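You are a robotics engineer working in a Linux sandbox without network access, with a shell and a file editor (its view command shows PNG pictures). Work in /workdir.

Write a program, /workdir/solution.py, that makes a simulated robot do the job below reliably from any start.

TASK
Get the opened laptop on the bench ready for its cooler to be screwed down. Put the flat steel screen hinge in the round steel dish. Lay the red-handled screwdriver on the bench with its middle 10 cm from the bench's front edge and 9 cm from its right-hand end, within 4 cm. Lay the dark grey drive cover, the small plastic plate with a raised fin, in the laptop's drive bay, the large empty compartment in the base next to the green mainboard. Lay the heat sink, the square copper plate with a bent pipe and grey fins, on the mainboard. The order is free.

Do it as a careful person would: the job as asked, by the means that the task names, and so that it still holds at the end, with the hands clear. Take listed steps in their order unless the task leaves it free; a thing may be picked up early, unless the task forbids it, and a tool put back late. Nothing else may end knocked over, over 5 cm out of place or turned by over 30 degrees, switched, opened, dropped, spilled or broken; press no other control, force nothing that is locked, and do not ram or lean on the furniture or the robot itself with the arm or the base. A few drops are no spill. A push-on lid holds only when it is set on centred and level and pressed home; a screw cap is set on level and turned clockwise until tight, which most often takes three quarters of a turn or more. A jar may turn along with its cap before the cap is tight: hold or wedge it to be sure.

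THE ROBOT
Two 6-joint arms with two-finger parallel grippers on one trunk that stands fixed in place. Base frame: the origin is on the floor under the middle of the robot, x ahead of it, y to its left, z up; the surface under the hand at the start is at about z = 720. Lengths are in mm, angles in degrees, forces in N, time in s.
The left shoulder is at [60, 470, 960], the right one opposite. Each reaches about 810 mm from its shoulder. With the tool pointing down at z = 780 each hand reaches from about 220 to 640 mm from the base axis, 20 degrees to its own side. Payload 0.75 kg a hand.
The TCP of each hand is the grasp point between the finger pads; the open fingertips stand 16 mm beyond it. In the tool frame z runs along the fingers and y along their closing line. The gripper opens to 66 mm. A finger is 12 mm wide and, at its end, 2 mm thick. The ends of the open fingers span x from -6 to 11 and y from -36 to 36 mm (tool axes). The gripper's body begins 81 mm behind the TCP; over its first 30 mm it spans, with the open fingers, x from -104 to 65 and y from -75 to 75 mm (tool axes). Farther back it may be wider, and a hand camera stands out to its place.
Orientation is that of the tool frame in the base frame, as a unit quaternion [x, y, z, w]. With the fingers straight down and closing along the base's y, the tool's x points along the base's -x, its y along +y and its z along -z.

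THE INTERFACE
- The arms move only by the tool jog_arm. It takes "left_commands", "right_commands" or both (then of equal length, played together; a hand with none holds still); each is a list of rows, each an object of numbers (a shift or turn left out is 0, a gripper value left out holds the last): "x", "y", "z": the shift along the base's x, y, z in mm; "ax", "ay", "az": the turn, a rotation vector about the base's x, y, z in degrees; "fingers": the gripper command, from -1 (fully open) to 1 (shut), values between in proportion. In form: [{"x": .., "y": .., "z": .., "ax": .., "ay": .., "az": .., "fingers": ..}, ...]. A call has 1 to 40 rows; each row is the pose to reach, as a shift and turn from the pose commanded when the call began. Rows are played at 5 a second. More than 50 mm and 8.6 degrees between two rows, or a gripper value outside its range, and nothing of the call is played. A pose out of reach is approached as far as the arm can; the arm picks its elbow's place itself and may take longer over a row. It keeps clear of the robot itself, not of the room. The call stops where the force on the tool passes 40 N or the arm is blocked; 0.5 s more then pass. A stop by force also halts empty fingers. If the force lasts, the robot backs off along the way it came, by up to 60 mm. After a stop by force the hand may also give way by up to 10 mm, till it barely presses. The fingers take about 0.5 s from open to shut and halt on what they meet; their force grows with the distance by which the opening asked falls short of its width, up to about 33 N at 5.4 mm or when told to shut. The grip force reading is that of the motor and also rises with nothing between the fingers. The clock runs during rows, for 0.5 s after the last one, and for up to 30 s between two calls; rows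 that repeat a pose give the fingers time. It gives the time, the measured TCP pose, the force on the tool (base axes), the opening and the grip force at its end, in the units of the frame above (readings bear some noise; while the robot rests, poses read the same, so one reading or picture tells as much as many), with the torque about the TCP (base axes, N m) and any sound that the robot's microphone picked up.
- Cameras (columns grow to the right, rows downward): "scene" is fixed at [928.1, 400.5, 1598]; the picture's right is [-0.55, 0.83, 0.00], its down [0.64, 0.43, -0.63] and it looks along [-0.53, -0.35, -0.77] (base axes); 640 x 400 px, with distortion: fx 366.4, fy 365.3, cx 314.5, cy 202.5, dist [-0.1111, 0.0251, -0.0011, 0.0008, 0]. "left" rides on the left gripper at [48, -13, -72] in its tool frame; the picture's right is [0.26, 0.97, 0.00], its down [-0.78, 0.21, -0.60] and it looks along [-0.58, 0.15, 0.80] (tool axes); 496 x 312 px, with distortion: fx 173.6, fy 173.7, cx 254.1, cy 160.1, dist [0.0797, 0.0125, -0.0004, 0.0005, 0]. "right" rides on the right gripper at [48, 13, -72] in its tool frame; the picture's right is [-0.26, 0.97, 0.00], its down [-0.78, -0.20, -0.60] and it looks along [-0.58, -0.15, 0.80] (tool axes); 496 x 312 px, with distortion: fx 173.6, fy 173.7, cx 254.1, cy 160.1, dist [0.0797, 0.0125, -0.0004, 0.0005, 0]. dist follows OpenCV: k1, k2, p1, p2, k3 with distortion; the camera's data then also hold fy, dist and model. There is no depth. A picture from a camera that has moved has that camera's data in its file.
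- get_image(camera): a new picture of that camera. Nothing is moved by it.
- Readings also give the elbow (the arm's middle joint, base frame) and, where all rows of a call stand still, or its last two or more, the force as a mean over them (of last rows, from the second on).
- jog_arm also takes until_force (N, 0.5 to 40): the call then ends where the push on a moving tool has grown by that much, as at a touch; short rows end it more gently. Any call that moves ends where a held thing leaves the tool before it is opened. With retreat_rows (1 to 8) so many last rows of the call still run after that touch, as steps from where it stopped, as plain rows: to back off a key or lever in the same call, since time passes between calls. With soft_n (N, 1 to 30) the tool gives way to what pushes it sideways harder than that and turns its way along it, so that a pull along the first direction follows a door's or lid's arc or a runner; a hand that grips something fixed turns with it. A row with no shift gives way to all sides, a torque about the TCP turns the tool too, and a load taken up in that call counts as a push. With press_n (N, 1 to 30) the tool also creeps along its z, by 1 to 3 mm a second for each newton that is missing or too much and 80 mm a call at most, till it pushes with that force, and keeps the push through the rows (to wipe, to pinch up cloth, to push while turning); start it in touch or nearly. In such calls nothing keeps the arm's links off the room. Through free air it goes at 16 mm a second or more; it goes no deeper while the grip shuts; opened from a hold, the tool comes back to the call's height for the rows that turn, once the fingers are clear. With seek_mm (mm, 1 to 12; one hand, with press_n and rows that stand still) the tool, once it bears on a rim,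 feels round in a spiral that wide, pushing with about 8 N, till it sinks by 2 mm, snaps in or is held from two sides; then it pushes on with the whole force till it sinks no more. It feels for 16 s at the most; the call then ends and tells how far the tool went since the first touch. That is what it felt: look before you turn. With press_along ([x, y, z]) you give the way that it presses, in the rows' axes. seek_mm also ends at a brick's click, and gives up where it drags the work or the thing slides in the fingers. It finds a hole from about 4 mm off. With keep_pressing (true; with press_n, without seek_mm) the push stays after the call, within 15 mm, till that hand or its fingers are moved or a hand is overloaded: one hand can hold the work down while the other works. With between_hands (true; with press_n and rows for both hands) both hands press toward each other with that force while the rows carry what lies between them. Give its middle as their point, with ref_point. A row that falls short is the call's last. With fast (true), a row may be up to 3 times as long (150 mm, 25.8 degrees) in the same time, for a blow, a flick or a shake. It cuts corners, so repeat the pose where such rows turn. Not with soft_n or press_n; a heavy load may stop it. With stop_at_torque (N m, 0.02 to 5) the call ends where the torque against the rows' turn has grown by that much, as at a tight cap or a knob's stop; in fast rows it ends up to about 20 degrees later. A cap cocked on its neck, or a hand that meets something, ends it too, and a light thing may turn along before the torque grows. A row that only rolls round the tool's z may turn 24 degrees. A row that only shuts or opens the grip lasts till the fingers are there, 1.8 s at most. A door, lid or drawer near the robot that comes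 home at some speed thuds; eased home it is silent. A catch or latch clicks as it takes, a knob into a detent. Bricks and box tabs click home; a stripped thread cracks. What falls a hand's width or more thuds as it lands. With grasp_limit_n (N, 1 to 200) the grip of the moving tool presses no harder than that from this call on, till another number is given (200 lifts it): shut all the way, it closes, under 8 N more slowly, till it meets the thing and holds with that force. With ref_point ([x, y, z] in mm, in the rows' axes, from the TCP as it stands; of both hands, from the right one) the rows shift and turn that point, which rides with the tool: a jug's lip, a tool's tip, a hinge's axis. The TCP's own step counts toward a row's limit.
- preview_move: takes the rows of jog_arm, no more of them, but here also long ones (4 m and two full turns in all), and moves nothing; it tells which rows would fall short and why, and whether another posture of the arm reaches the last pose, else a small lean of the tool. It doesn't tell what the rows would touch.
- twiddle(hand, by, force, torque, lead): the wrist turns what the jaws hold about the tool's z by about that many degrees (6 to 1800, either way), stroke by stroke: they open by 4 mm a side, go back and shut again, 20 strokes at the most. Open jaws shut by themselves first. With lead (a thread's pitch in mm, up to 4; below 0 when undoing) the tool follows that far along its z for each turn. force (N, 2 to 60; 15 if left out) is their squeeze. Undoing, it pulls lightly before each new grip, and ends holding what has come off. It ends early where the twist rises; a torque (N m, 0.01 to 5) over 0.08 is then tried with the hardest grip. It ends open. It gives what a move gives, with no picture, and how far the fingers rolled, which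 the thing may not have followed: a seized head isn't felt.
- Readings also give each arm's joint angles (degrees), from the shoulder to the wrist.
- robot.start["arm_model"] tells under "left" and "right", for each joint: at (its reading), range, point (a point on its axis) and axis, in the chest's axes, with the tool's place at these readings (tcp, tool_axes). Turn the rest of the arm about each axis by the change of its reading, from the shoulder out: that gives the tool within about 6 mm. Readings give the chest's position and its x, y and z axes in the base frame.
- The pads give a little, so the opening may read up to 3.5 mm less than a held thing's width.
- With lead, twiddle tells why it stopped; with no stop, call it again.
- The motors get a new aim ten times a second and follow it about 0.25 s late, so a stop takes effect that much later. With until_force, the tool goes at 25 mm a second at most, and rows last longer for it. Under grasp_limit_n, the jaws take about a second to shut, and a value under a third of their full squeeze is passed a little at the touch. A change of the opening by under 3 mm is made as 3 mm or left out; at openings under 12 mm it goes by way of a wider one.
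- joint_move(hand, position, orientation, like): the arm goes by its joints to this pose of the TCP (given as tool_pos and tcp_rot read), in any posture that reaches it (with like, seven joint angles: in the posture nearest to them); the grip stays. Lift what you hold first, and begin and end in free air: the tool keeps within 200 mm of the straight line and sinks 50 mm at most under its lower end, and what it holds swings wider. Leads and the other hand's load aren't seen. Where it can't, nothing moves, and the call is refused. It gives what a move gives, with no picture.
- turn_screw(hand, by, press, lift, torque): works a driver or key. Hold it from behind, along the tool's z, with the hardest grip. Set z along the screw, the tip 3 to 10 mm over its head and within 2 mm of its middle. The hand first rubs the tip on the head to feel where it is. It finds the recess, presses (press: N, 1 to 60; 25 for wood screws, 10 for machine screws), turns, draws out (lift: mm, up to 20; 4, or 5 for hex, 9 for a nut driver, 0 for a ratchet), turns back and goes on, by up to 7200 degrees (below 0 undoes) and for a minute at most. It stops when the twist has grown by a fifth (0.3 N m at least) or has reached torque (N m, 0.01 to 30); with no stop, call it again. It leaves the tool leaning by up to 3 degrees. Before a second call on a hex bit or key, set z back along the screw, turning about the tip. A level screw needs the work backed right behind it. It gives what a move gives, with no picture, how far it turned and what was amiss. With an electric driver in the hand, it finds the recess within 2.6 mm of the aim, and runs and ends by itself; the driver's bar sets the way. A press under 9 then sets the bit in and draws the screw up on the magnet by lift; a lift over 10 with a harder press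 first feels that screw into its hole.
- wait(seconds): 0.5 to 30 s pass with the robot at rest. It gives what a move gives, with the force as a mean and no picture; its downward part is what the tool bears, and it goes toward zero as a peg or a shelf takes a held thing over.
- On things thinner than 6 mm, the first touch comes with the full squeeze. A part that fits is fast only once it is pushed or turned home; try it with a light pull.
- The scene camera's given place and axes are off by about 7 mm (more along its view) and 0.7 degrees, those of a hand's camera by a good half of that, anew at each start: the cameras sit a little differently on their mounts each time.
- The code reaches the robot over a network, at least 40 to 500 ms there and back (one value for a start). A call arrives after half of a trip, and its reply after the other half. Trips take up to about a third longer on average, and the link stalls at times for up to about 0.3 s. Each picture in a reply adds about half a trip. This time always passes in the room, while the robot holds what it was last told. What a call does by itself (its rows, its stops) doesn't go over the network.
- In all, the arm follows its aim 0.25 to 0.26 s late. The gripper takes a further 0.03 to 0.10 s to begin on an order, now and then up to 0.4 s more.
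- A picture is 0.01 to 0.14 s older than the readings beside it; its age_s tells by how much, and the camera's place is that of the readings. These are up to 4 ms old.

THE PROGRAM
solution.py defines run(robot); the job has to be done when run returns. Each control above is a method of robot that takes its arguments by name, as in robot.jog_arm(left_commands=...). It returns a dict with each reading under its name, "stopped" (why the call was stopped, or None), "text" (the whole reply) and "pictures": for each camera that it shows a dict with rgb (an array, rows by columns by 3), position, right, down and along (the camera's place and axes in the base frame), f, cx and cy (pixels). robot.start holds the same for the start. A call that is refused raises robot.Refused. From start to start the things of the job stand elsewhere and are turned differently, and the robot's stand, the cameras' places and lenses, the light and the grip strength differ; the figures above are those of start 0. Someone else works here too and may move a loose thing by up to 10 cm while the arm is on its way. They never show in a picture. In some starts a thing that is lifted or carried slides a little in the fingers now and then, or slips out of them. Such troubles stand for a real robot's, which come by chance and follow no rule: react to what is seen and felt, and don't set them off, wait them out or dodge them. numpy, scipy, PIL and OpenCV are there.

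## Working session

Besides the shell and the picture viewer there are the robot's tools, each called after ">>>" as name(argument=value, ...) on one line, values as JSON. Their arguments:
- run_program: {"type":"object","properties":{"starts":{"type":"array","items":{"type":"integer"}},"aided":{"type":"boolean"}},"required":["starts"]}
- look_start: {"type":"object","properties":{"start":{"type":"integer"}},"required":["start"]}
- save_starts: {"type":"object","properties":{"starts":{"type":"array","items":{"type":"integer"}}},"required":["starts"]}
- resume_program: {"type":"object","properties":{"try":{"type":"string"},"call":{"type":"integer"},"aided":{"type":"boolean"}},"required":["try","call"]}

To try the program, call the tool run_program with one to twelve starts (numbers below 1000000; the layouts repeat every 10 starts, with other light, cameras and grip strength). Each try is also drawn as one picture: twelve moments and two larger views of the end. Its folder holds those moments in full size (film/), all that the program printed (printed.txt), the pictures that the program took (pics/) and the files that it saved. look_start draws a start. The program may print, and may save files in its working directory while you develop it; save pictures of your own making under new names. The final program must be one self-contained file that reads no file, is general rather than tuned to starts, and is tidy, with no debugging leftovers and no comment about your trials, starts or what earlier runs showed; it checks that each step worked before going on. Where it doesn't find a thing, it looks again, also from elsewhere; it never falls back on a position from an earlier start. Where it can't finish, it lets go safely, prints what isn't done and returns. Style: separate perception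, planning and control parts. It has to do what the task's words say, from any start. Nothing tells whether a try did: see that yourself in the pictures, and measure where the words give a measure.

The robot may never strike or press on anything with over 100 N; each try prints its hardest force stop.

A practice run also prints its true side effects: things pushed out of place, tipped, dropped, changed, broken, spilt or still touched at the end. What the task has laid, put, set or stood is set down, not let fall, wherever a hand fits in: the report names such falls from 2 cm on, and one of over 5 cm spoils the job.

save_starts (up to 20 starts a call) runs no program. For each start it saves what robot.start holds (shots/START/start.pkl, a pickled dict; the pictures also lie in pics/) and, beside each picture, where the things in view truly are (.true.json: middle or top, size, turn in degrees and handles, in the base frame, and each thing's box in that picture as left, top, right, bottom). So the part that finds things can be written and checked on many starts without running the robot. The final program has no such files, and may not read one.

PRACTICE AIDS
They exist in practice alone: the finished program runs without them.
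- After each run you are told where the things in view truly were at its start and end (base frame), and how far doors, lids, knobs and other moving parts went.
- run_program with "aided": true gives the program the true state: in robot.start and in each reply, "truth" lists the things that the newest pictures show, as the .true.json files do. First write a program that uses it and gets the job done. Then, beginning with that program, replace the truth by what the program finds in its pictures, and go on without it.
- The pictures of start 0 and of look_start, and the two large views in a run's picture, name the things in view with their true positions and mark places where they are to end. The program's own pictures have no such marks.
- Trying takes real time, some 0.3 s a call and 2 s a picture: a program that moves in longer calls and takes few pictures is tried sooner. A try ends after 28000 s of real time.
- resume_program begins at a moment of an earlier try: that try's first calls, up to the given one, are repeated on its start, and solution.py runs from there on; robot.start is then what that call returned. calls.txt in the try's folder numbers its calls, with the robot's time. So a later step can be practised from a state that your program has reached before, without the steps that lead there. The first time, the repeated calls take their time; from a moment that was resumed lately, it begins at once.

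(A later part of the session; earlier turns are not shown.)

>>> run_program(starts=[1020,1021,1022,1023,1024,1025,1026,1027,1028,1029])

```text
start 1020: the program ran to its end; ended at 388 s after 201 calls; force stops 0; side effects: none; picture: runs/048_start1020/film.png
truly, at the start (base frame, mm): steel screen hinge middle [365.0, -55.0, 739.0], turned -90.0 degrees; screw dish middle [385.0, -327.0, 741.0], turned 144.0 degrees; red screwdriver middle [584.0, -197.0, 729.0], turned -157.0 degrees; repair bench top [638.0, 383.0, 720.0], turned -90.0 degrees; grey drive cover middle [571.0, 440.0, 733.0], turned -121.0 degrees; laptop drive bay top [433.0, 168.0, 723.0], turned -90.0 degrees; copper heat sink middle [409.0, 367.0, 725.0], turned -66.0 degrees; green mainboard middle [424.0, 18.0, 734.0], turned -90.0 degrees; opened laptop middle [451.0, 70.0, 731.0], turned -90.0 degrees; silver fan rotor middle [532.0, 13.0, 743.0], turned to 0.0 degrees (shut 0.0, open 360.0); laptop screen lid middle [641.0, 69.0, 835.0], turned to 124.0 degrees (shut 0.0, open 124.0); silver blower fan middle [538.0, 13.0, 742.0], turned -76.0 degrees
truly, at the end (base frame, mm): steel screen hinge middle [406.0, -310.0, 737.0], turned -150.0 degrees; screw dish middle [406.0, -310.0, 741.0], turned 138.0 degrees; red screwdriver middle [361.0, -362.0, 728.0], turned -46.0 degrees; repair bench top [638.0, 383.0, 720.0], turned -90.0 degrees; grey drive cover middle [438.0, 164.0, 735.0], turned -90.0 degrees; laptop drive bay top [433.0, 168.0, 723.0], turned -90.0 degrees; copper heat sink middle [429.0, 1.0, 742.0], turned 48.0 degrees; green mainboard middle [424.0, 18.0, 734.0], turned -90.0 degrees
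truly, parts that move: silver fan rotor turns from 0 (shut) to 360 (open) degrees: 0 at the start, 0 to 0 on the way, 0 at the end; laptop screen lid turns from 0 (shut) to 124 (open) degrees: 124 at the start, 124 to 124.4 on the way, 124.4 at the end; mainboard start button slides from 0 (shut) to 1 (open) mm: -0 at the start, -0 to -0 on the way, -0 at the end; grey fan rotor turns from 0 (shut) to 360 (open) degrees: 0 at the start, 0 to 0 on the way, 0 at the end
All four things are at their places.

start 1021: the program ran to its end; ended at 428 s after 226 calls; force stops 0; side effects: none; picture: runs/048_start1021/film.png
truly, at the start (base frame, mm): steel screen hinge middle [365.0, -55.0, 739.0], turned -90.0 degrees; screw dish middle [383.0, -329.0, 741.0], turned -164.0 degrees; red screwdriver middle [558.0, -172.0, 729.0], turned -38.0 degrees; repair bench top [638.0, 383.0, 720.0], turned -90.0 degrees; grey drive cover middle [567.0, 423.0, 733.0], turned -107.0 degrees; laptop drive bay top [433.0, 168.0, 723.0], turned -90.0 degrees; copper heat sink middle [407.0, 355.0, 725.0], turned 102.0 degrees; green mainboard middle [424.0, 18.0, 734.0], turned -90.0 degrees; opened laptop middle [451.0, 70.0, 731.0], turned -90.0 degrees; silver fan rotor middle [532.0, 13.0, 743.0], turned to 0.0 degrees (shut 0.0, open 360.0); laptop screen lid middle [641.0, 69.0, 835.0], turned to 124.0 degrees (shut 0.0, open 124.0); silver blower fan middle [538.0, 13.0, 742.0], turned -76.0 degrees
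truly, at the end (base frame, mm): steel screen hinge middle [409.0, -302.0, 737.0], turned -150.0 degrees; screw dish middle [410.0, -302.0, 741.0], turned -170.0 degrees; red screwdriver middle [368.0, -368.0, 728.0], turned -31.0 degrees; repair bench top [638.0, 383.0, 720.0], turned -90.0 degrees; grey drive cover middle [440.0, 163.0, 735.0], turned -91.0 degrees; laptop drive bay top [433.0, 168.0, 723.0], turned -90.0 degrees; copper heat sink middle [429.0, 1.0, 742.0], turned 48.0 degrees; green mainboard middle [425.0, 17.0, 734.0], turned -90.0 degrees
truly, parts that move: silver fan rotor turns from 0 (shut) to 360 (open) degrees: 0 at the start, 0 to 0 on the way, 0 at the end; laptop screen lid turns from 0 (shut) to 124 (open) degrees: 124 at the start, 124 to 124.2 on the way, 124.2 at the end; mainboard start button slides from 0 (shut) to 1 (open) mm: -0 at the start, -0 to -0 on the way, -0 at the end
screwdriver: the right hand stopped in row 7 (right hand): the held thing left the tool; the commanded pose is now the measured one
All four things are at their places.

start 1022: the program ran to its end; ended at 332 s after 162 calls; force stops 0; side effects: none; picture: runs/048_start1022/film.png
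truly, at the start (base frame, mm): steel screen hinge middle [315.0, -55.0, 739.0], turned -90.0 degrees; screw dish middle [290.0, -262.0, 741.0], turned 14.0 degrees; red screwdriver middle [585.0, -194.0, 729.0], turned -67.0 degrees; repair bench top [588.0, 383.0, 720.0], turned -90.0 degrees; grey drive cover middle [475.0, 379.0, 733.0], turned 175.0 degrees; laptop drive bay top [383.0, 168.0, 723.0], turned -90.0 degrees; copper heat sink middle [319.0, 482.0, 725.0], turned 45.0 degrees; green mainboard middle [374.0, 18.0, 734.0], turned -90.0 degrees; opened laptop middle [401.0, 70.0, 731.0], turned -90.0 degrees; laptop screen lid middle [591.0, 69.0, 835.0], turned to 124.0 degrees (shut 0.0, open 124.0); silver fan rotor middle [482.0, 13.0, 743.0], turned to 0.0 degrees (shut 0.0, open 360.0); silver blower fan middle [488.0, 13.0, 742.0], turned -76.0 degrees
truly, at the end (base frame, mm): steel screen hinge middle [290.0, -261.0, 737.0], turned -121.0 degrees; screw dish middle [290.0, -262.0, 741.0], turned 14.0 degrees; red screwdriver middle [333.0, -364.0, 728.0], turned 3.0 degrees; repair bench top [588.0, 383.0, 720.0], turned -90.0 degrees; grey drive cover middle [374.0, 177.0, 735.0], turned 90.0 degrees; laptop drive bay top [383.0, 168.0, 723.0], turned -90.0 degrees; copper heat sink middle [376.0, 2.0, 742.0], turned 47.0 degrees; green mainboard middle [374.0, 18.0, 734.0], turned -90.0 degrees; white ribbon cable middle [582.0, -381.0, 721.0], its own corners [[548.0, -367.0, 720.0], [609.0, -405.0, 720.0], [616.0, -395.0, 720.0], [555.0, -357.0, 720.0]], 100% lying open
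truly, parts that move: laptop screen lid turns from 0 (shut) to 124 (open) degrees: 124 at the start, 124 to 124 on the way, 124 at the end; silver fan rotor turns from 0 (shut) to 360 (open) degrees: 0 at the start, 0 to 0 on the way, 0 at the end; mainboard start button slides from 0 (shut) to 1 (open) mm: -0 at the start, -0 to -0 on the way, -0 at the end; grey fan rotor turns from 0 (shut) to 360 (open) degrees: 0 at the start, 0 to 0 on the way, 0 at the end
All four things are at their places.

start 1023: the program ran to its end; ended at 417 s after 209 calls; force stops 0; side effects: none; picture: runs/048_start1023/film.png
truly, at the start (base frame, mm): steel screen hinge middle [415.0, -55.0, 739.0], turned -90.0 degrees; screw dish middle [464.0, -213.0, 741.0], turned -158.0 degrees; red screwdriver middle [647.0, -194.0, 729.0], turned -173.0 degrees; repair bench top [688.0, 384.0, 720.0], turned -90.0 degrees; grey drive cover middle [609.0, 319.0, 733.0], turned 52.0 degrees; laptop drive bay top [483.0, 168.0, 723.0], turned -90.0 degrees; copper heat sink middle [438.0, 363.0, 725.0], turned -87.0 degrees; green mainboard middle [474.0, 18.0, 734.0], turned -90.0 degrees; opened laptop middle [501.0, 70.0, 731.0], turned -90.0 degrees; silver fan rotor middle [582.0, 13.0, 743.0], turned to 0.0 degrees (shut 0.0, open 360.0); laptop screen lid middle [691.0, 70.0, 835.0], turned to 124.0 degrees (shut 0.0, open 124.0); silver blower fan middle [588.0, 13.0, 742.0], turned -76.0 degrees
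truly, at the end (base frame, mm): steel screen hinge middle [465.0, -220.0, 737.0], turned -120.0 degrees; screw dish middle [465.0, -217.0, 741.0], turned -150.0 degrees; red screwdriver middle [420.0, -350.0, 728.0], turned -45.0 degrees; grey drive cover middle [470.0, 174.0, 735.0], turned 90.0 degrees; laptop drive bay top [483.0, 168.0, 723.0], turned -90.0 degrees; copper heat sink middle [474.0, 4.0, 742.0], turned 47.0 degrees; green mainboard middle [474.0, 18.0, 734.0], turned -90.0 degrees
truly, parts that move: silver fan rotor turns from 0 (shut) to 360 (open) degrees: 0 at the start, 0 to 0 on the way, 0 at the end; laptop screen lid turns from 0 (shut) to 124 (open) degrees: 124 at the start, 124 to 124 on the way, 124 at the end; mainboard start button slides from 0 (shut) to 1 (open) mm: -0 at the start, -0 to -0 on the way, -0 at the end
All four things are at their places.

start 1024: the program ran to its end; ended at 321 s after 164 calls; force stops 0; side effects: none; picture: runs/048_start1024/film.png
truly, at the start (base frame, mm): steel screen hinge middle [365.0, -55.0, 739.0], turned -90.0 degrees; screw dish middle [381.0, -199.0, 741.0], turned -94.0 degrees; red screwdriver middle [577.0, -259.0, 729.0], turned 95.0 degrees; repair bench top [638.0, 384.0, 720.0], turned -90.0 degrees; grey drive cover middle [559.0, 309.0, 733.0], turned -88.0 degrees; laptop drive bay top [433.0, 168.0, 723.0], turned -90.0 degrees; copper heat sink middle [383.0, 446.0, 725.0], turned 2.0 degrees; green mainboard middle [424.0, 18.0, 734.0], turned -90.0 degrees; silver fan rotor middle [532.0, 13.0, 743.0], turned to 0.0 degrees (shut 0.0, open 360.0); silver blower fan middle [538.0, 13.0, 742.0], turned -76.0 degrees; opened laptop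 middle [451.0, 70.0, 731.0], turned -90.0 degrees; laptop screen lid middle [641.0, 70.0, 835.0], turned to 124.0 degrees (shut 0.0, open 124.0); white ribbon cable middle [632.0, -381.0, 721.0], its own corners [[598.0, -367.0, 720.0], [659.0, -405.0, 720.0], [666.0, -395.0, 720.0], [605.0, -357.0, 720.0]], 100% lying open; white antenna wire middle [694.0, 254.0, 721.0]
truly, at the end (base frame, mm): steel screen hinge middle [379.0, -199.0, 737.0], turned -120.0 degrees; screw dish middle [381.0, -199.0, 741.0], turned -94.0 degrees; red screwdriver middle [370.0, -352.0, 728.0], turned 149.0 degrees; repair bench top [638.0, 384.0, 720.0], turned -90.0 degrees; grey drive cover middle [442.0, 166.0, 735.0], turned -90.0 degrees; laptop drive bay top [433.0, 168.0, 723.0], turned -90.0 degrees; copper heat sink middle [427.0, 8.0, 742.0], turned 47.0 degrees; green mainboard middle [424.0, 18.0, 734.0], turned -90.0 degrees
truly, parts that move: silver fan rotor turns from 0 (shut) to 360 (open) degrees: 0 at the start, 0 to 0 on the way, 0 at the end; laptop screen lid turns from 0 (shut) to 124 (open) degrees: 124 at the start, 124 to 124 on the way, 124 at the end; mainboard start button slides from 0 (shut) to 1 (open) mm: -0 at the start, -0 to -0 on the way, -0 at the end; grey fan rotor turns from 0 (shut) to 360 (open) degrees: 0 at the start, 0 to 0 on the way, 0 at the end
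All four things are at their places.

start 1025: the program ran to its end; ended at 390 s after 174 calls; force stops 0; side effects: none; picture: runs/048_start1025/film.png
truly, at the start (base frame, mm): steel screen hinge middle [415.0, -5.0, 739.0], turned -90.0 degrees; screw dish middle [395.0, -149.0, 741.0], turned 9.0 degrees; red screwdriver middle [612.0, -137.0, 729.0], turned -108.0 degrees; repair bench top [688.0, 433.0, 720.0], turned -90.0 degrees; grey drive cover middle [569.0, 501.0, 733.0], turned -176.0 degrees; laptop drive bay top [483.0, 218.0, 723.0], turned -90.0 degrees; copper heat sink middle [434.0, 377.0, 725.0], turned 1.0 degrees; green mainboard middle [474.0, 68.0, 734.0], turned -90.0 degrees; opened laptop middle [501.0, 120.0, 731.0], turned -90.0 degrees; laptop screen lid middle [691.0, 119.0, 835.0], turned to 124.0 degrees (shut 0.0, open 124.0); silver fan rotor middle [582.0, 63.0, 743.0], turned to 0.0 degrees (shut 0.0, open 360.0); silver blower fan middle [588.0, 63.0, 742.0], turned -76.0 degrees
truly, at the end (base frame, mm): steel screen hinge middle [395.0, -148.0, 737.0], turned -120.0 degrees; screw dish middle [395.0, -149.0, 741.0], turned 9.0 degrees; red screwdriver middle [427.0, -298.0, 728.0], turned -46.0 degrees; repair bench top [688.0, 433.0, 720.0], turned -90.0 degrees; grey drive cover middle [480.0, 221.0, 735.0], turned 90.0 degrees; laptop drive bay top [483.0, 218.0, 723.0], turned -90.0 degrees; copper heat sink middle [479.0, 53.0, 742.0], turned 47.0 degrees; green mainboard middle [474.0, 68.0, 734.0], turned -90.0 degrees
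truly, parts that move: laptop screen lid turns from 0 (shut) to 124 (open) degrees: 124 at the start, 124 to 124 on the way, 124 at the end; silver fan rotor turns from 0 (shut) to 360 (open) degrees: 0 at the start, 0 to 0 on the way, 0 at the end; mainboard start button slides from 0 (shut) to 1 (open) mm: -0 at the start, -0 to -0 on the way, -0 at the end; grey fan rotor turns from 0 (shut) to 360 (open) degrees: 0 at the start, 0 to 0 on the way, 0 at the end
All four things are at their places.

start 1026: the program ran to its end; ended at 347 s after 168 calls; force stops 0; side effects: none; picture: runs/048_start1026/film.png
truly, at the start (base frame, mm): steel screen hinge middle [415.0, -5.0, 739.0], turned -90.0 degrees; screw dish middle [379.0, -138.0, 741.0], turned 1.0 degrees; red screwdriver middle [625.0, -137.0, 729.0], turned -131.0 degrees; repair bench top [688.0, 434.0, 720.0], turned -90.0 degrees; grey drive cover middle [595.0, 478.0, 733.0], turned 112.0 degrees; laptop drive bay top [483.0, 218.0, 723.0], turned -90.0 degrees; copper heat sink middle [389.0, 477.0, 725.0], turned -77.0 degrees; green mainboard middle [474.0, 68.0, 734.0], turned -90.0 degrees; opened laptop middle [501.0, 120.0, 731.0], turned -90.0 degrees; silver fan rotor middle [582.0, 63.0, 743.0], turned to 0.0 degrees (shut 0.0, open 360.0); silver blower fan middle [588.0, 63.0, 742.0], turned -76.0 degrees; laptop screen lid middle [691.0, 120.0, 835.0], turned to 124.0 degrees (shut 0.0, open 124.0)
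truly, at the end (base frame, mm): steel screen hinge middle [383.0, -138.0, 737.0], turned -121.0 degrees; screw dish middle [379.0, -138.0, 741.0], turned 1.0 degrees; red screwdriver middle [420.0, -296.0, 728.0], turned -90.0 degrees; repair bench top [688.0, 434.0, 720.0], turned -90.0 degrees; grey drive cover middle [476.0, 221.0, 735.0], turned 92.0 degrees; laptop drive bay top [483.0, 218.0, 723.0], turned -90.0 degrees; copper heat sink middle [480.0, 50.0, 742.0], turned 47.0 degrees; green mainboard middle [474.0, 66.0, 734.0], turned -90.0 degrees
truly, parts that move: silver fan rotor turns from 0 (shut) to 360 (open) degrees: 0 at the start, 0 to 0 on the way, 0 at the end; laptop screen lid turns from 0 (shut) to 124 (open) degrees: 124 at the start, 124 to 124.2 on the way, 124.2 at the end; mainboard start button slides from 0 (shut) to 1 (open) mm: -0 at the start, -0 to -0 on the way, -0 at the end; grey fan rotor turns from 0 (shut) to 360 (open) degrees: 0 at the start, 0 to 0 on the way, 0 at the end
All four things are at their places.

start 1027: the program ran to its end; ended at 392 s after 198 calls; force stops 0; side effects: none; picture: runs/048_start1027/film.png
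truly, at the start (base frame, mm): steel screen hinge middle [415.0, -55.0, 739.0], turned -90.0 degrees; screw dish middle [451.0, -325.0, 741.0], turned 168.0 degrees; red screwdriver middle [620.0, -251.0, 729.0], turned 64.0 degrees; repair bench top [688.0, 383.0, 720.0], turned -90.0 degrees; grey drive cover middle [617.0, 388.0, 733.0], turned -137.0 degrees; laptop drive bay top [483.0, 168.0, 723.0], turned -90.0 degrees; copper heat sink middle [400.0, 407.0, 725.0], turned -62.0 degrees; green mainboard middle [474.0, 18.0, 734.0], turned -90.0 degrees; opened laptop middle [501.0, 70.0, 731.0], turned -90.0 degrees; silver fan rotor middle [582.0, 13.0, 743.0], turned to 0.0 degrees (shut 0.0, open 360.0); silver blower fan middle [588.0, 13.0, 742.0], turned -76.0 degrees; laptop screen lid middle [691.0, 69.0, 835.0], turned to 124.0 degrees (shut 0.0, open 124.0)
truly, at the end (base frame, mm): steel screen hinge middle [458.0, -305.0, 737.0], turned -151.0 degrees; screw dish middle [456.0, -308.0, 741.0], turned 165.0 degrees; red screwdriver middle [412.0, -362.0, 728.0], turned 149.0 degrees; repair bench top [688.0, 383.0, 720.0], turned -90.0 degrees; grey drive cover middle [493.0, 166.0, 735.0], turned -90.0 degrees; laptop drive bay top [483.0, 168.0, 723.0], turned -90.0 degrees; copper heat sink middle [478.0, 3.0, 742.0], turned 47.0 degrees; green mainboard middle [474.0, 18.0, 734.0], turned -90.0 degrees
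truly, parts that move: silver fan rotor turns from 0 (shut) to 360 (open) degrees: 0 at the start, 0 to 0 on the way, 0 at the end; laptop screen lid turns from 0 (shut) to 124 (open) degrees: 124 at the start, 124 to 124.1 on the way, 124.1 at the end; mainboard start button slides from 0 (shut) to 1 (open) mm: -0 at the start, -0 to -0 on the way, -0 at the end
All four things are at their places.

start 1028: the program ran to its end; ended at 413 s after 202 calls; force stops 0; side effects: none; picture: runs/048_start1028/film.png
truly, at the start (base frame, mm): steel screen hinge middle [365.0, -5.0, 739.0], turned -90.0 degrees; screw dish middle [377.0, -192.0, 741.0], turned -93.0 degrees; red screwdriver middle [538.0, -124.0, 729.0], turned -38.0 degrees; repair bench top [638.0, 433.0, 720.0], turned -90.0 degrees; grey drive cover middle [469.0, 505.0, 733.0], turned -148.0 degrees; laptop drive bay top [433.0, 218.0, 723.0], turned -90.0 degrees; copper heat sink middle [416.0, 371.0, 725.0], turned -90.0 degrees; green mainboard middle [424.0, 68.0, 734.0], turned -90.0 degrees; opened laptop middle [451.0, 120.0, 731.0], turned -90.0 degrees; silver fan rotor middle [532.0, 63.0, 743.0], turned to 0.0 degrees (shut 0.0, open 360.0); silver blower fan middle [538.0, 63.0, 742.0], turned -76.0 degrees; laptop screen lid middle [641.0, 119.0, 835.0], turned to 124.0 degrees (shut 0.0, open 124.0); white antenna wire middle [694.0, 304.0, 721.0]
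truly, at the end (base frame, mm): steel screen hinge middle [378.0, -194.0, 737.0], turned -120.0 degrees; screw dish middle [377.0, -192.0, 741.0], turned -93.0 degrees; red screwdriver middle [379.0, -293.0, 728.0], turned -15.0 degrees; repair bench top [638.0, 433.0, 720.0], turned -90.0 degrees; grey drive cover middle [422.0, 224.0, 735.0], turned 89.0 degrees; laptop drive bay top [433.0, 218.0, 723.0], turned -90.0 degrees; copper heat sink middle [428.0, 53.0, 742.0], turned 48.0 degrees; green mainboard middle [424.0, 68.0, 734.0], turned -90.0 degrees
truly, parts that move: silver fan rotor turns from 0 (shut) to 360 (open) degrees: 0 at the start, 0 to 0 on the way, 0 at the end; laptop screen lid turns from 0 (shut) to 124 (open) degrees: 124 at the start, 124 to 124.2 on the way, 124.2 at the end; mainboard start button slides from 0 (shut) to 1 (open) mm: -0 at the start, -0 to -0 on the way, -0 at the end; grey fan rotor turns from 0 (shut) to 360 (open) degrees: 0 at the start, 0 to 0 on the way, 0 at the end
hinge: the right hand stopped in row 4 (right hand): the held thing left the tool; the commanded pose is now the measured one
All four things are at their places.

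start 1029: the program ran to its end; ended at 382 s after 172 calls; force stops 0; side effects: none; picture: runs/048_start1029/film.png
truly, at the start (base frame, mm): steel screen hinge middle [365.0, 45.0, 739.0], turned -90.0 degrees; screw dish middle [356.0, -136.0, 741.0], turned -56.0 degrees; red screwdriver middle [591.0, -138.0, 729.0], turned 167.0 degrees; repair bench top [638.0, 483.0, 720.0], turned -90.0 degrees; grey drive cover middle [548.0, 425.0, 733.0], turned -7.0 degrees; laptop drive bay top [433.0, 268.0, 723.0], turned -90.0 degrees; copper heat sink middle [402.0, 551.0, 725.0], turned -86.0 degrees; green mainboard middle [424.0, 118.0, 734.0], turned -90.0 degrees; laptop screen lid middle [641.0, 169.0, 835.0], turned to 124.0 degrees (shut 0.0, open 124.0); opened laptop middle [451.0, 170.0, 731.0], turned -90.0 degrees; silver fan rotor middle [532.0, 113.0, 743.0], turned to 0.0 degrees (shut 0.0, open 360.0); silver blower fan middle [538.0, 113.0, 742.0], turned -76.0 degrees
truly, at the end (base frame, mm): steel screen hinge middle [356.0, -137.0, 737.0], turned -119.0 degrees; screw dish middle [356.0, -136.0, 741.0], turned -56.0 degrees; red screwdriver middle [376.0, -241.0, 728.0], turned -16.0 degrees; repair bench top [638.0, 483.0, 720.0], turned -90.0 degrees; grey drive cover middle [439.0, 264.0, 735.0], turned -90.0 degrees; laptop drive bay top [433.0, 268.0, 723.0], turned -90.0 degrees; copper heat sink middle [427.0, 106.0, 742.0], turned 47.0 degrees; green mainboard middle [424.0, 118.0, 734.0], turned -90.0 degrees
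truly, parts that move: laptop screen lid turns from 0 (shut) to 124 (open) degrees: 124 at the start, 124 to 124.1 on the way, 124.1 at the end; silver fan rotor turns from 0 (shut) to 360 (open) degrees: 0 at the start, 0 to 0 on the way, 0 at the end; mainboard start button slides from 0 (shut) to 1 (open) mm: -0 at the start, -0 to -0 on the way, -0 at the end; grey fan rotor turns from 0 (shut) to 360 (open) degrees: 0 at the start, 0 to 0 on the way, 0 at the end
All four things are at their places.
```

View /workdir/runs/048_start1021/film.png

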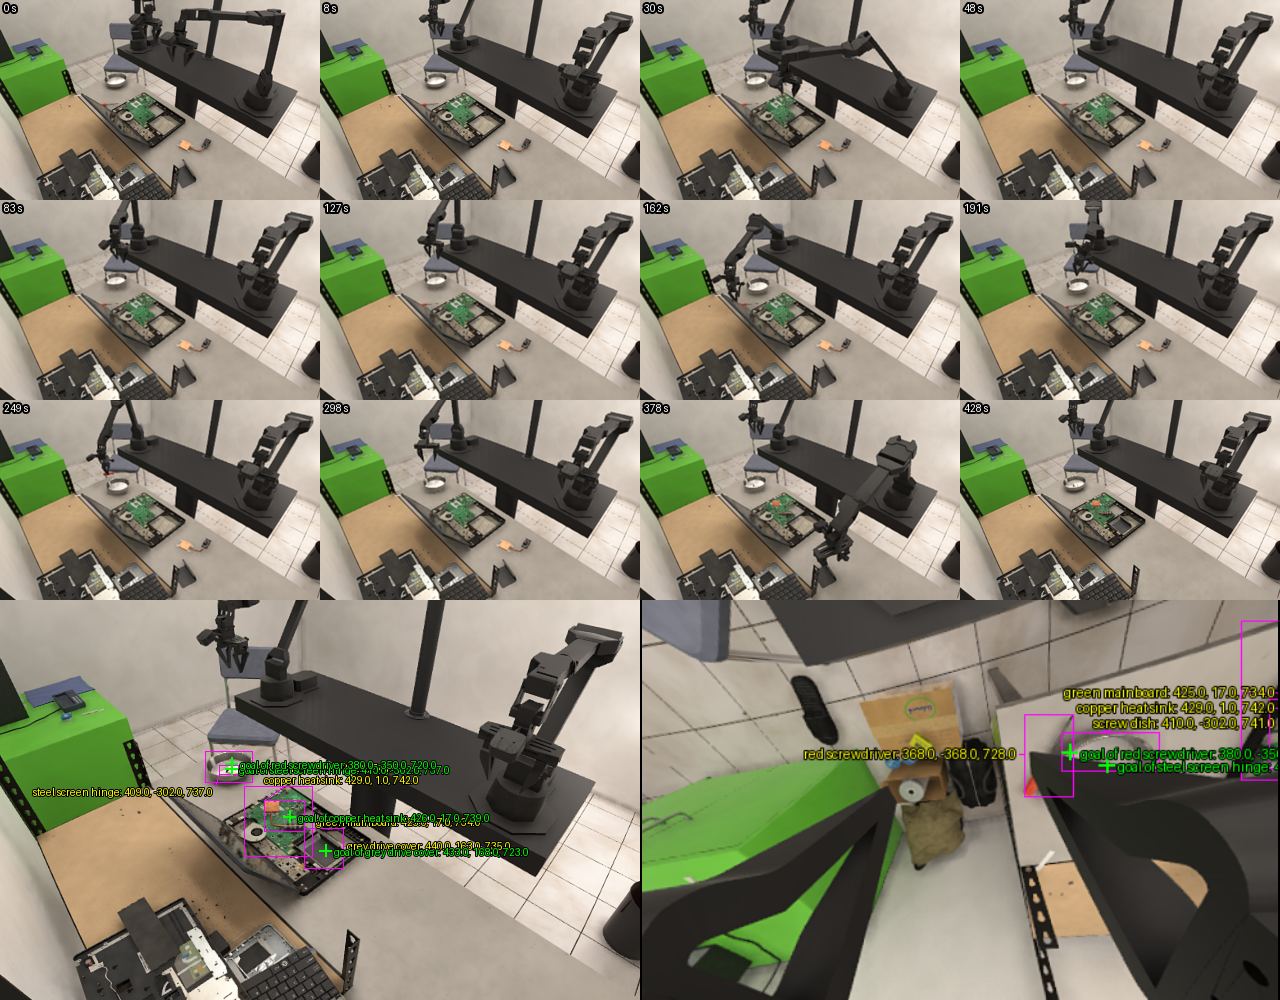

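View /workdir/runs/048_start1028/film.png

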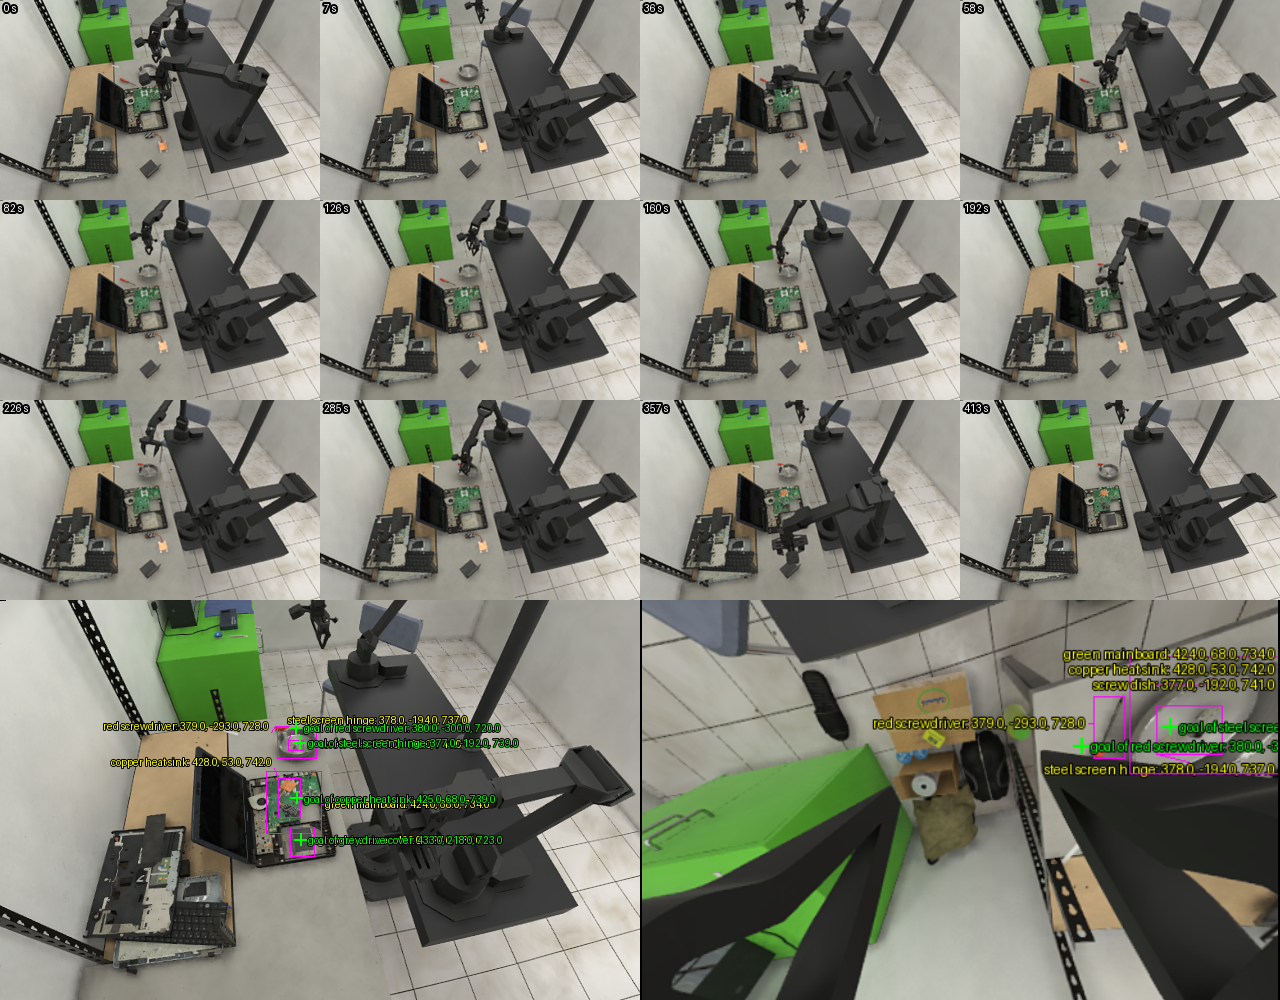

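```bash
cd /workdir/dev; cat x8.py; cat dbg.py | head -80; ls ../runs | tail -30; cat ../runs/046_start*/printed.txt | head -60
```

```text
# ---- dev only: the hinge is let fall near the laptop's wall or the dish, a few times
NDROP=[3]; RNG=np.random.default_rng()
_carry=Job.carry
def carry(self,plan,goal):
    r=self.room
    if plan.thing is not HINGE or not NDROP[0]: return _carry(self,plan,goal)
    NDROP[0]-=1; dish=r.places[DISH][:3,3]; start=(r.laptop@pose((-86,-125,0)))[:3,3]; arm=self.arms[plan.hand]
    for _ in range(3000):
        p=start+RNG.uniform(0,1.0)*(dish-start)+np.r_[RNG.normal(0,15,2),0]
        h=flat_pose(*p[:2],yaw_of(self.held(plan))*0.5+RNG.normal(-10,20)); c=transform(h,HINGE.corners)
        wall=LAPTOP_BASE.on(r.laptop).beside(c).min(); near=norm(c[:,:2]-dish[:2]).min()
        if near>62 and wall>-22 and (wall<10 or near<80) and r.inside_edges(h[:3,3])>50: break
    self.go_to(plan.hand,raised(h@plan.hold,62),plan)
    arm.send([arm.command]*4,arm.opening+14); arm.send([arm.command]*3,0)
    say('DROP',f'wall {wall:.0f} near {near:.0f}'); raise Trouble('dropped on purpose')
Job.carry=carry
_init=Job.__init__
def init(self,robot):
    _init(self,robot); self.tasks=self.tasks[:3]
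Job.__init__=init; Job.ATTEMPTS=9


# ---- dev only
import pickle, time, traceback
np.set_printoptions(suppress=True, precision=1, linewidth=200)
LOG=[]; EV=[]; TRUTH={}; JOB=[]; VERBOSE=False
TN={'hinge':'steel screen hinge','drive cover':'grey drive cover','heat sink':'copper heat sink','screwdriver':'red screwdriver','dish':'screw dish'}
class Proxy:
    def __init__(s,r): s._r=r; s.start=r.start; LOG.append(dict(r.start))
    def __getattr__(s,name):
        f=getattr(s._r,name)
        if not callable(f) or isinstance(f,type): return f
        def g(**kw):
            if JOB: LOG[-1]['state']=snapshot(JOB[0])
            rep=f(**kw); d=dict(rep); d['call']=(name,kw); LOG.append(d)
            for t in d.get('truth') or []: TRUTH[t['name']]=(len(LOG)-1,t)
            return rep
        return g
def snapshot(j):
    c=j.eyes.calibration; r=j.room
    return copy.deepcopy(dict(errors=c.errors,mounts=c.mounts,claptop=c.laptop,scene=j.eyes.scene_laptop,laptop=r.laptop,bench=r.bench,home=r.dish_home,
        places={t.name:p for t,p in r.places.items()},lead={h:a.lead for h,a in j.arms.items()},parked=j.parked,command={h:a.command for h,a in j.arms.items()},
        readings={k:v for k,v in j.link.readings.items() if k not in ('pictures','truth','text','arm_model')}))
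def restore(j,s):
    c=j.eyes.calibration; r=j.room
    c.errors,c.mounts,c.laptop,j.eyes.scene_laptop,r.laptop,r.bench=(s[k] for k in ('errors','mounts','claptop','scene','laptop','bench'))
    r.places={t:s['places'][t.name] for t in (HINGE,COVER,SINK,SCREWDRIVER,DISH) if t.name in s['places']}
    for h in HANDS: j.arms[h].lead=s['lead'][h]; j.planners[h].field_of_view=j.eyes.field_of_view(h)
    r.dish_home=s.get('home'); j.parked=s['parked']; j.link.readings=s['readings']
def tr(thing):
    i,t=TRUTH.get(TN[thing.name],(None,None))
    if t is None: return ''
    return f" T{'' if i==len(LOG)-1 else '(old)'} {np.array(t['centre'])} y{t['yaw']+(90 if thing is HINGE else 0):.0f} t{t['tilt']} z{t['foot_top_z'][0]}"
SAID=[]
def say(*a): SAID.append(' '.join(map(str,(f'[{len(LOG)-1}]',*a))))
_print=print
def print(*a): say('PRINT',*a); _print(*a)
def fp(p): return 'None' if p is None else f'{p[:3,3]} y{yaw_of(p):.0f} t{tilt_of(p):.0f}'
def ev(kind,**k):
    if 'picture' in k:
        p=k.pop('picture'); k.update(frame=p.frame,hand=p.hand,joints=p.joints,pic=p.index,clear=np.packbits(p.clear>0.5))
    EV.append(dict(kind=kind,call=len(LOG)-1,**k))
def wrap_method(cls,name,after):
    f=getattr(cls,name)
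    def g(self,*a,**k):
        r=f(self,*a,**k); after(self,r,*a,**k); return r
    setattr(cls,name,g)
wrap_method(Job,'__init__',lambda self,r,*a: JOB.append(self))
def _hp(self,r,*a): r.index=len(LOG)-1
wrap_method(Eyes,'hand_picture',_hp); wrap_method(Eyes,'scene_picture',_hp)
LAST=[]
wrap_method(Eyes,'candidates',lambda self,r,*a: LAST.extend(r))
wrap_method(Eyes,'recheck',lambda self,r,*a: LAST.append(r))
def _cand(self,thing,picture,centre,reach,place,word):
    best=[s for s in LAST if place is not None and s.place is place][:1]; rest=sorted([s for s in LAST if place is None or apart(s.place,place)>10 or abs(yaw_of(inverse(s.place)@place))>20],key=lambda s:-s.score); LAST.clear()
    ev('cand',thing=thing.name,picture=picture,centre=centre,reach=reach,found=[(s.place,s.quality,s.share) for s in best+rest],result=place,laptop=self.room.laptop,places={t.name:p for t,p in self.room.places.items()})
    say(word,thing.name,(fp(place)+f' q{best[0].quality:.2f} s{best[0].share:.2f}') if best else 'NONE',f'next q{rest[0].quality:.2f} s{rest[0].share:.2f}' if rest else '',tr(thing))
wrap_method(Eyes,'find',lambda self,r,thing,picture,centre,reach=130: _cand(self,thing,picture,centre,reach,r,'find'))
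wrap_method(Eyes,'guesses',lambda self,r,thing,picture,*a: _cand(self,thing,picture[-1],None,0,r[0] if r else None,'guess'))
def _askew(r,thing,pictures,centre,reach,coarse):
    for n,p in enumerate(pictures): ev('askew',thing=thing.name,picture=p,n=n+1,centre=centre,reach=reach,coarse=coarse,look=r and thing.looks.index(r.look),found=[(r.place,r.quality,r.share)] if r else [])
    say('askew',thing.name,reach,(fp(r.place)+f' q{r.quality:.2f} s{r.share:.2f} look{thing.looks.index(r.look)}') if r else 'NONE',tr(thing))
wrap_method(Eyes,'askew_sighting',lambda self,r,*a: _askew(r,*a))
def _gone(self,r,thing,picture,slack):
    s=LAST[-1]; LAST.clear(); ev('gone',thing=thing.name,picture=picture,found=[(s.place,s.quality,s.share)]); say('gone?',thing.name,r,f'q{s.quality:.2f} s{s.share:.2f} d{apart(s.place,self.room.places[thing]):.0f}',tr(thing))
wrap_method(Eyes,'is_gone',_gone)
_tipped=Eyes.has_tipped
def _ht(thing,picture,tool,hold):
    t0=time.process_time(); r=_tipped(thing,picture,tool,hold); t1=time.process_time()
    ev('tipped',thing=thing.name,picture=picture,tool=tool,hold=hold,found=[(tool@inverse(hold),0,0)]); say('tipped?',thing.name,r,f'{t1-t0:.1f}s',tr(thing)); return r
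Eyes.has_tipped=staticmethod(_ht)
def _fb(self,r,pictures,others):
    for p in pictures: ev('bench',picture=p,laptop=self.room.laptop)
    T={t['name']:t for t in LOG[0].get('truth') or []}
    c=self.calibration
    say('bench',len(pictures),r and fp(self.room.bench),'laptop',fp(self.room.laptop),'T',T and T['opened laptop']['centre'],[(c.mount(h)-c.given_mounts[h])[:3,3] for h in HANDS],[c.errors[h][6:9] for h in HANDS])
wrap_method(Eyes,'find_bench',_fb)
def _cal(self,r,pictures):
    if not r: say('no board',pictures[-1].hand,len(pictures))
wrap_method(Eyes,'calibrate',_cal)
045_start260
045_start261
045_start262
045_start265
045_start267
045_start268
046_start263
046_start264
046_start266
046_start269
047_start270
047_start271
047_start272
047_start273
047_start274
047_start275
047_start276
047_start277
047_start278
047_start279
048_start1020
048_start1021
048_start1022
048_start1023
048_start1024
048_start1025
048_start1026
048_start1027
048_start1028
048_start1029
hinge: dropped on purpose
hinge: dropped on purpose
hinge: dropped on purpose
All four things are at their places.
calls 288 pics 94 cpu 331
screwdriver: the right hand stopped in row 5 (right hand): the held thing left the tool; the commanded pose is now the measured one
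hinge: dropped on purpose
hinge: dropped on purpose
hinge: the right hand has no clear way
hinge: the right hand stopped in row 10 (right hand): the held thing left the tool; the commanded pose is now the measured one
All four things are at their places.
calls 468 pics 142 cpu 560
hinge: dropped on purpose
hinge: no hand can move the hinge
hinge: the hinge is not found
hinge: dropped on purpose
hinge: the right hand has no clear way
All four things are at their places.
calls 458 pics 160 cpu 645
screwdriver: the right hand stopped in row 5 (right hand): the held thing left the tool; the commanded pose is now the measured one
screwdriver: the right hand stopped in row 5 (right hand): the force on the tool passed its limit at 50 N (the readings are from after the stop); the commanded pose is now the measured one
hinge: the hinge has been moved
hinge: dropped on purpose
hinge: the right hand has no clear way
hinge: the right hand stopped in row 4 (right hand): the held thing left the tool; the commanded pose is now the measured one
All four things are at their places.
calls 368 pics 118 cpu 439
```

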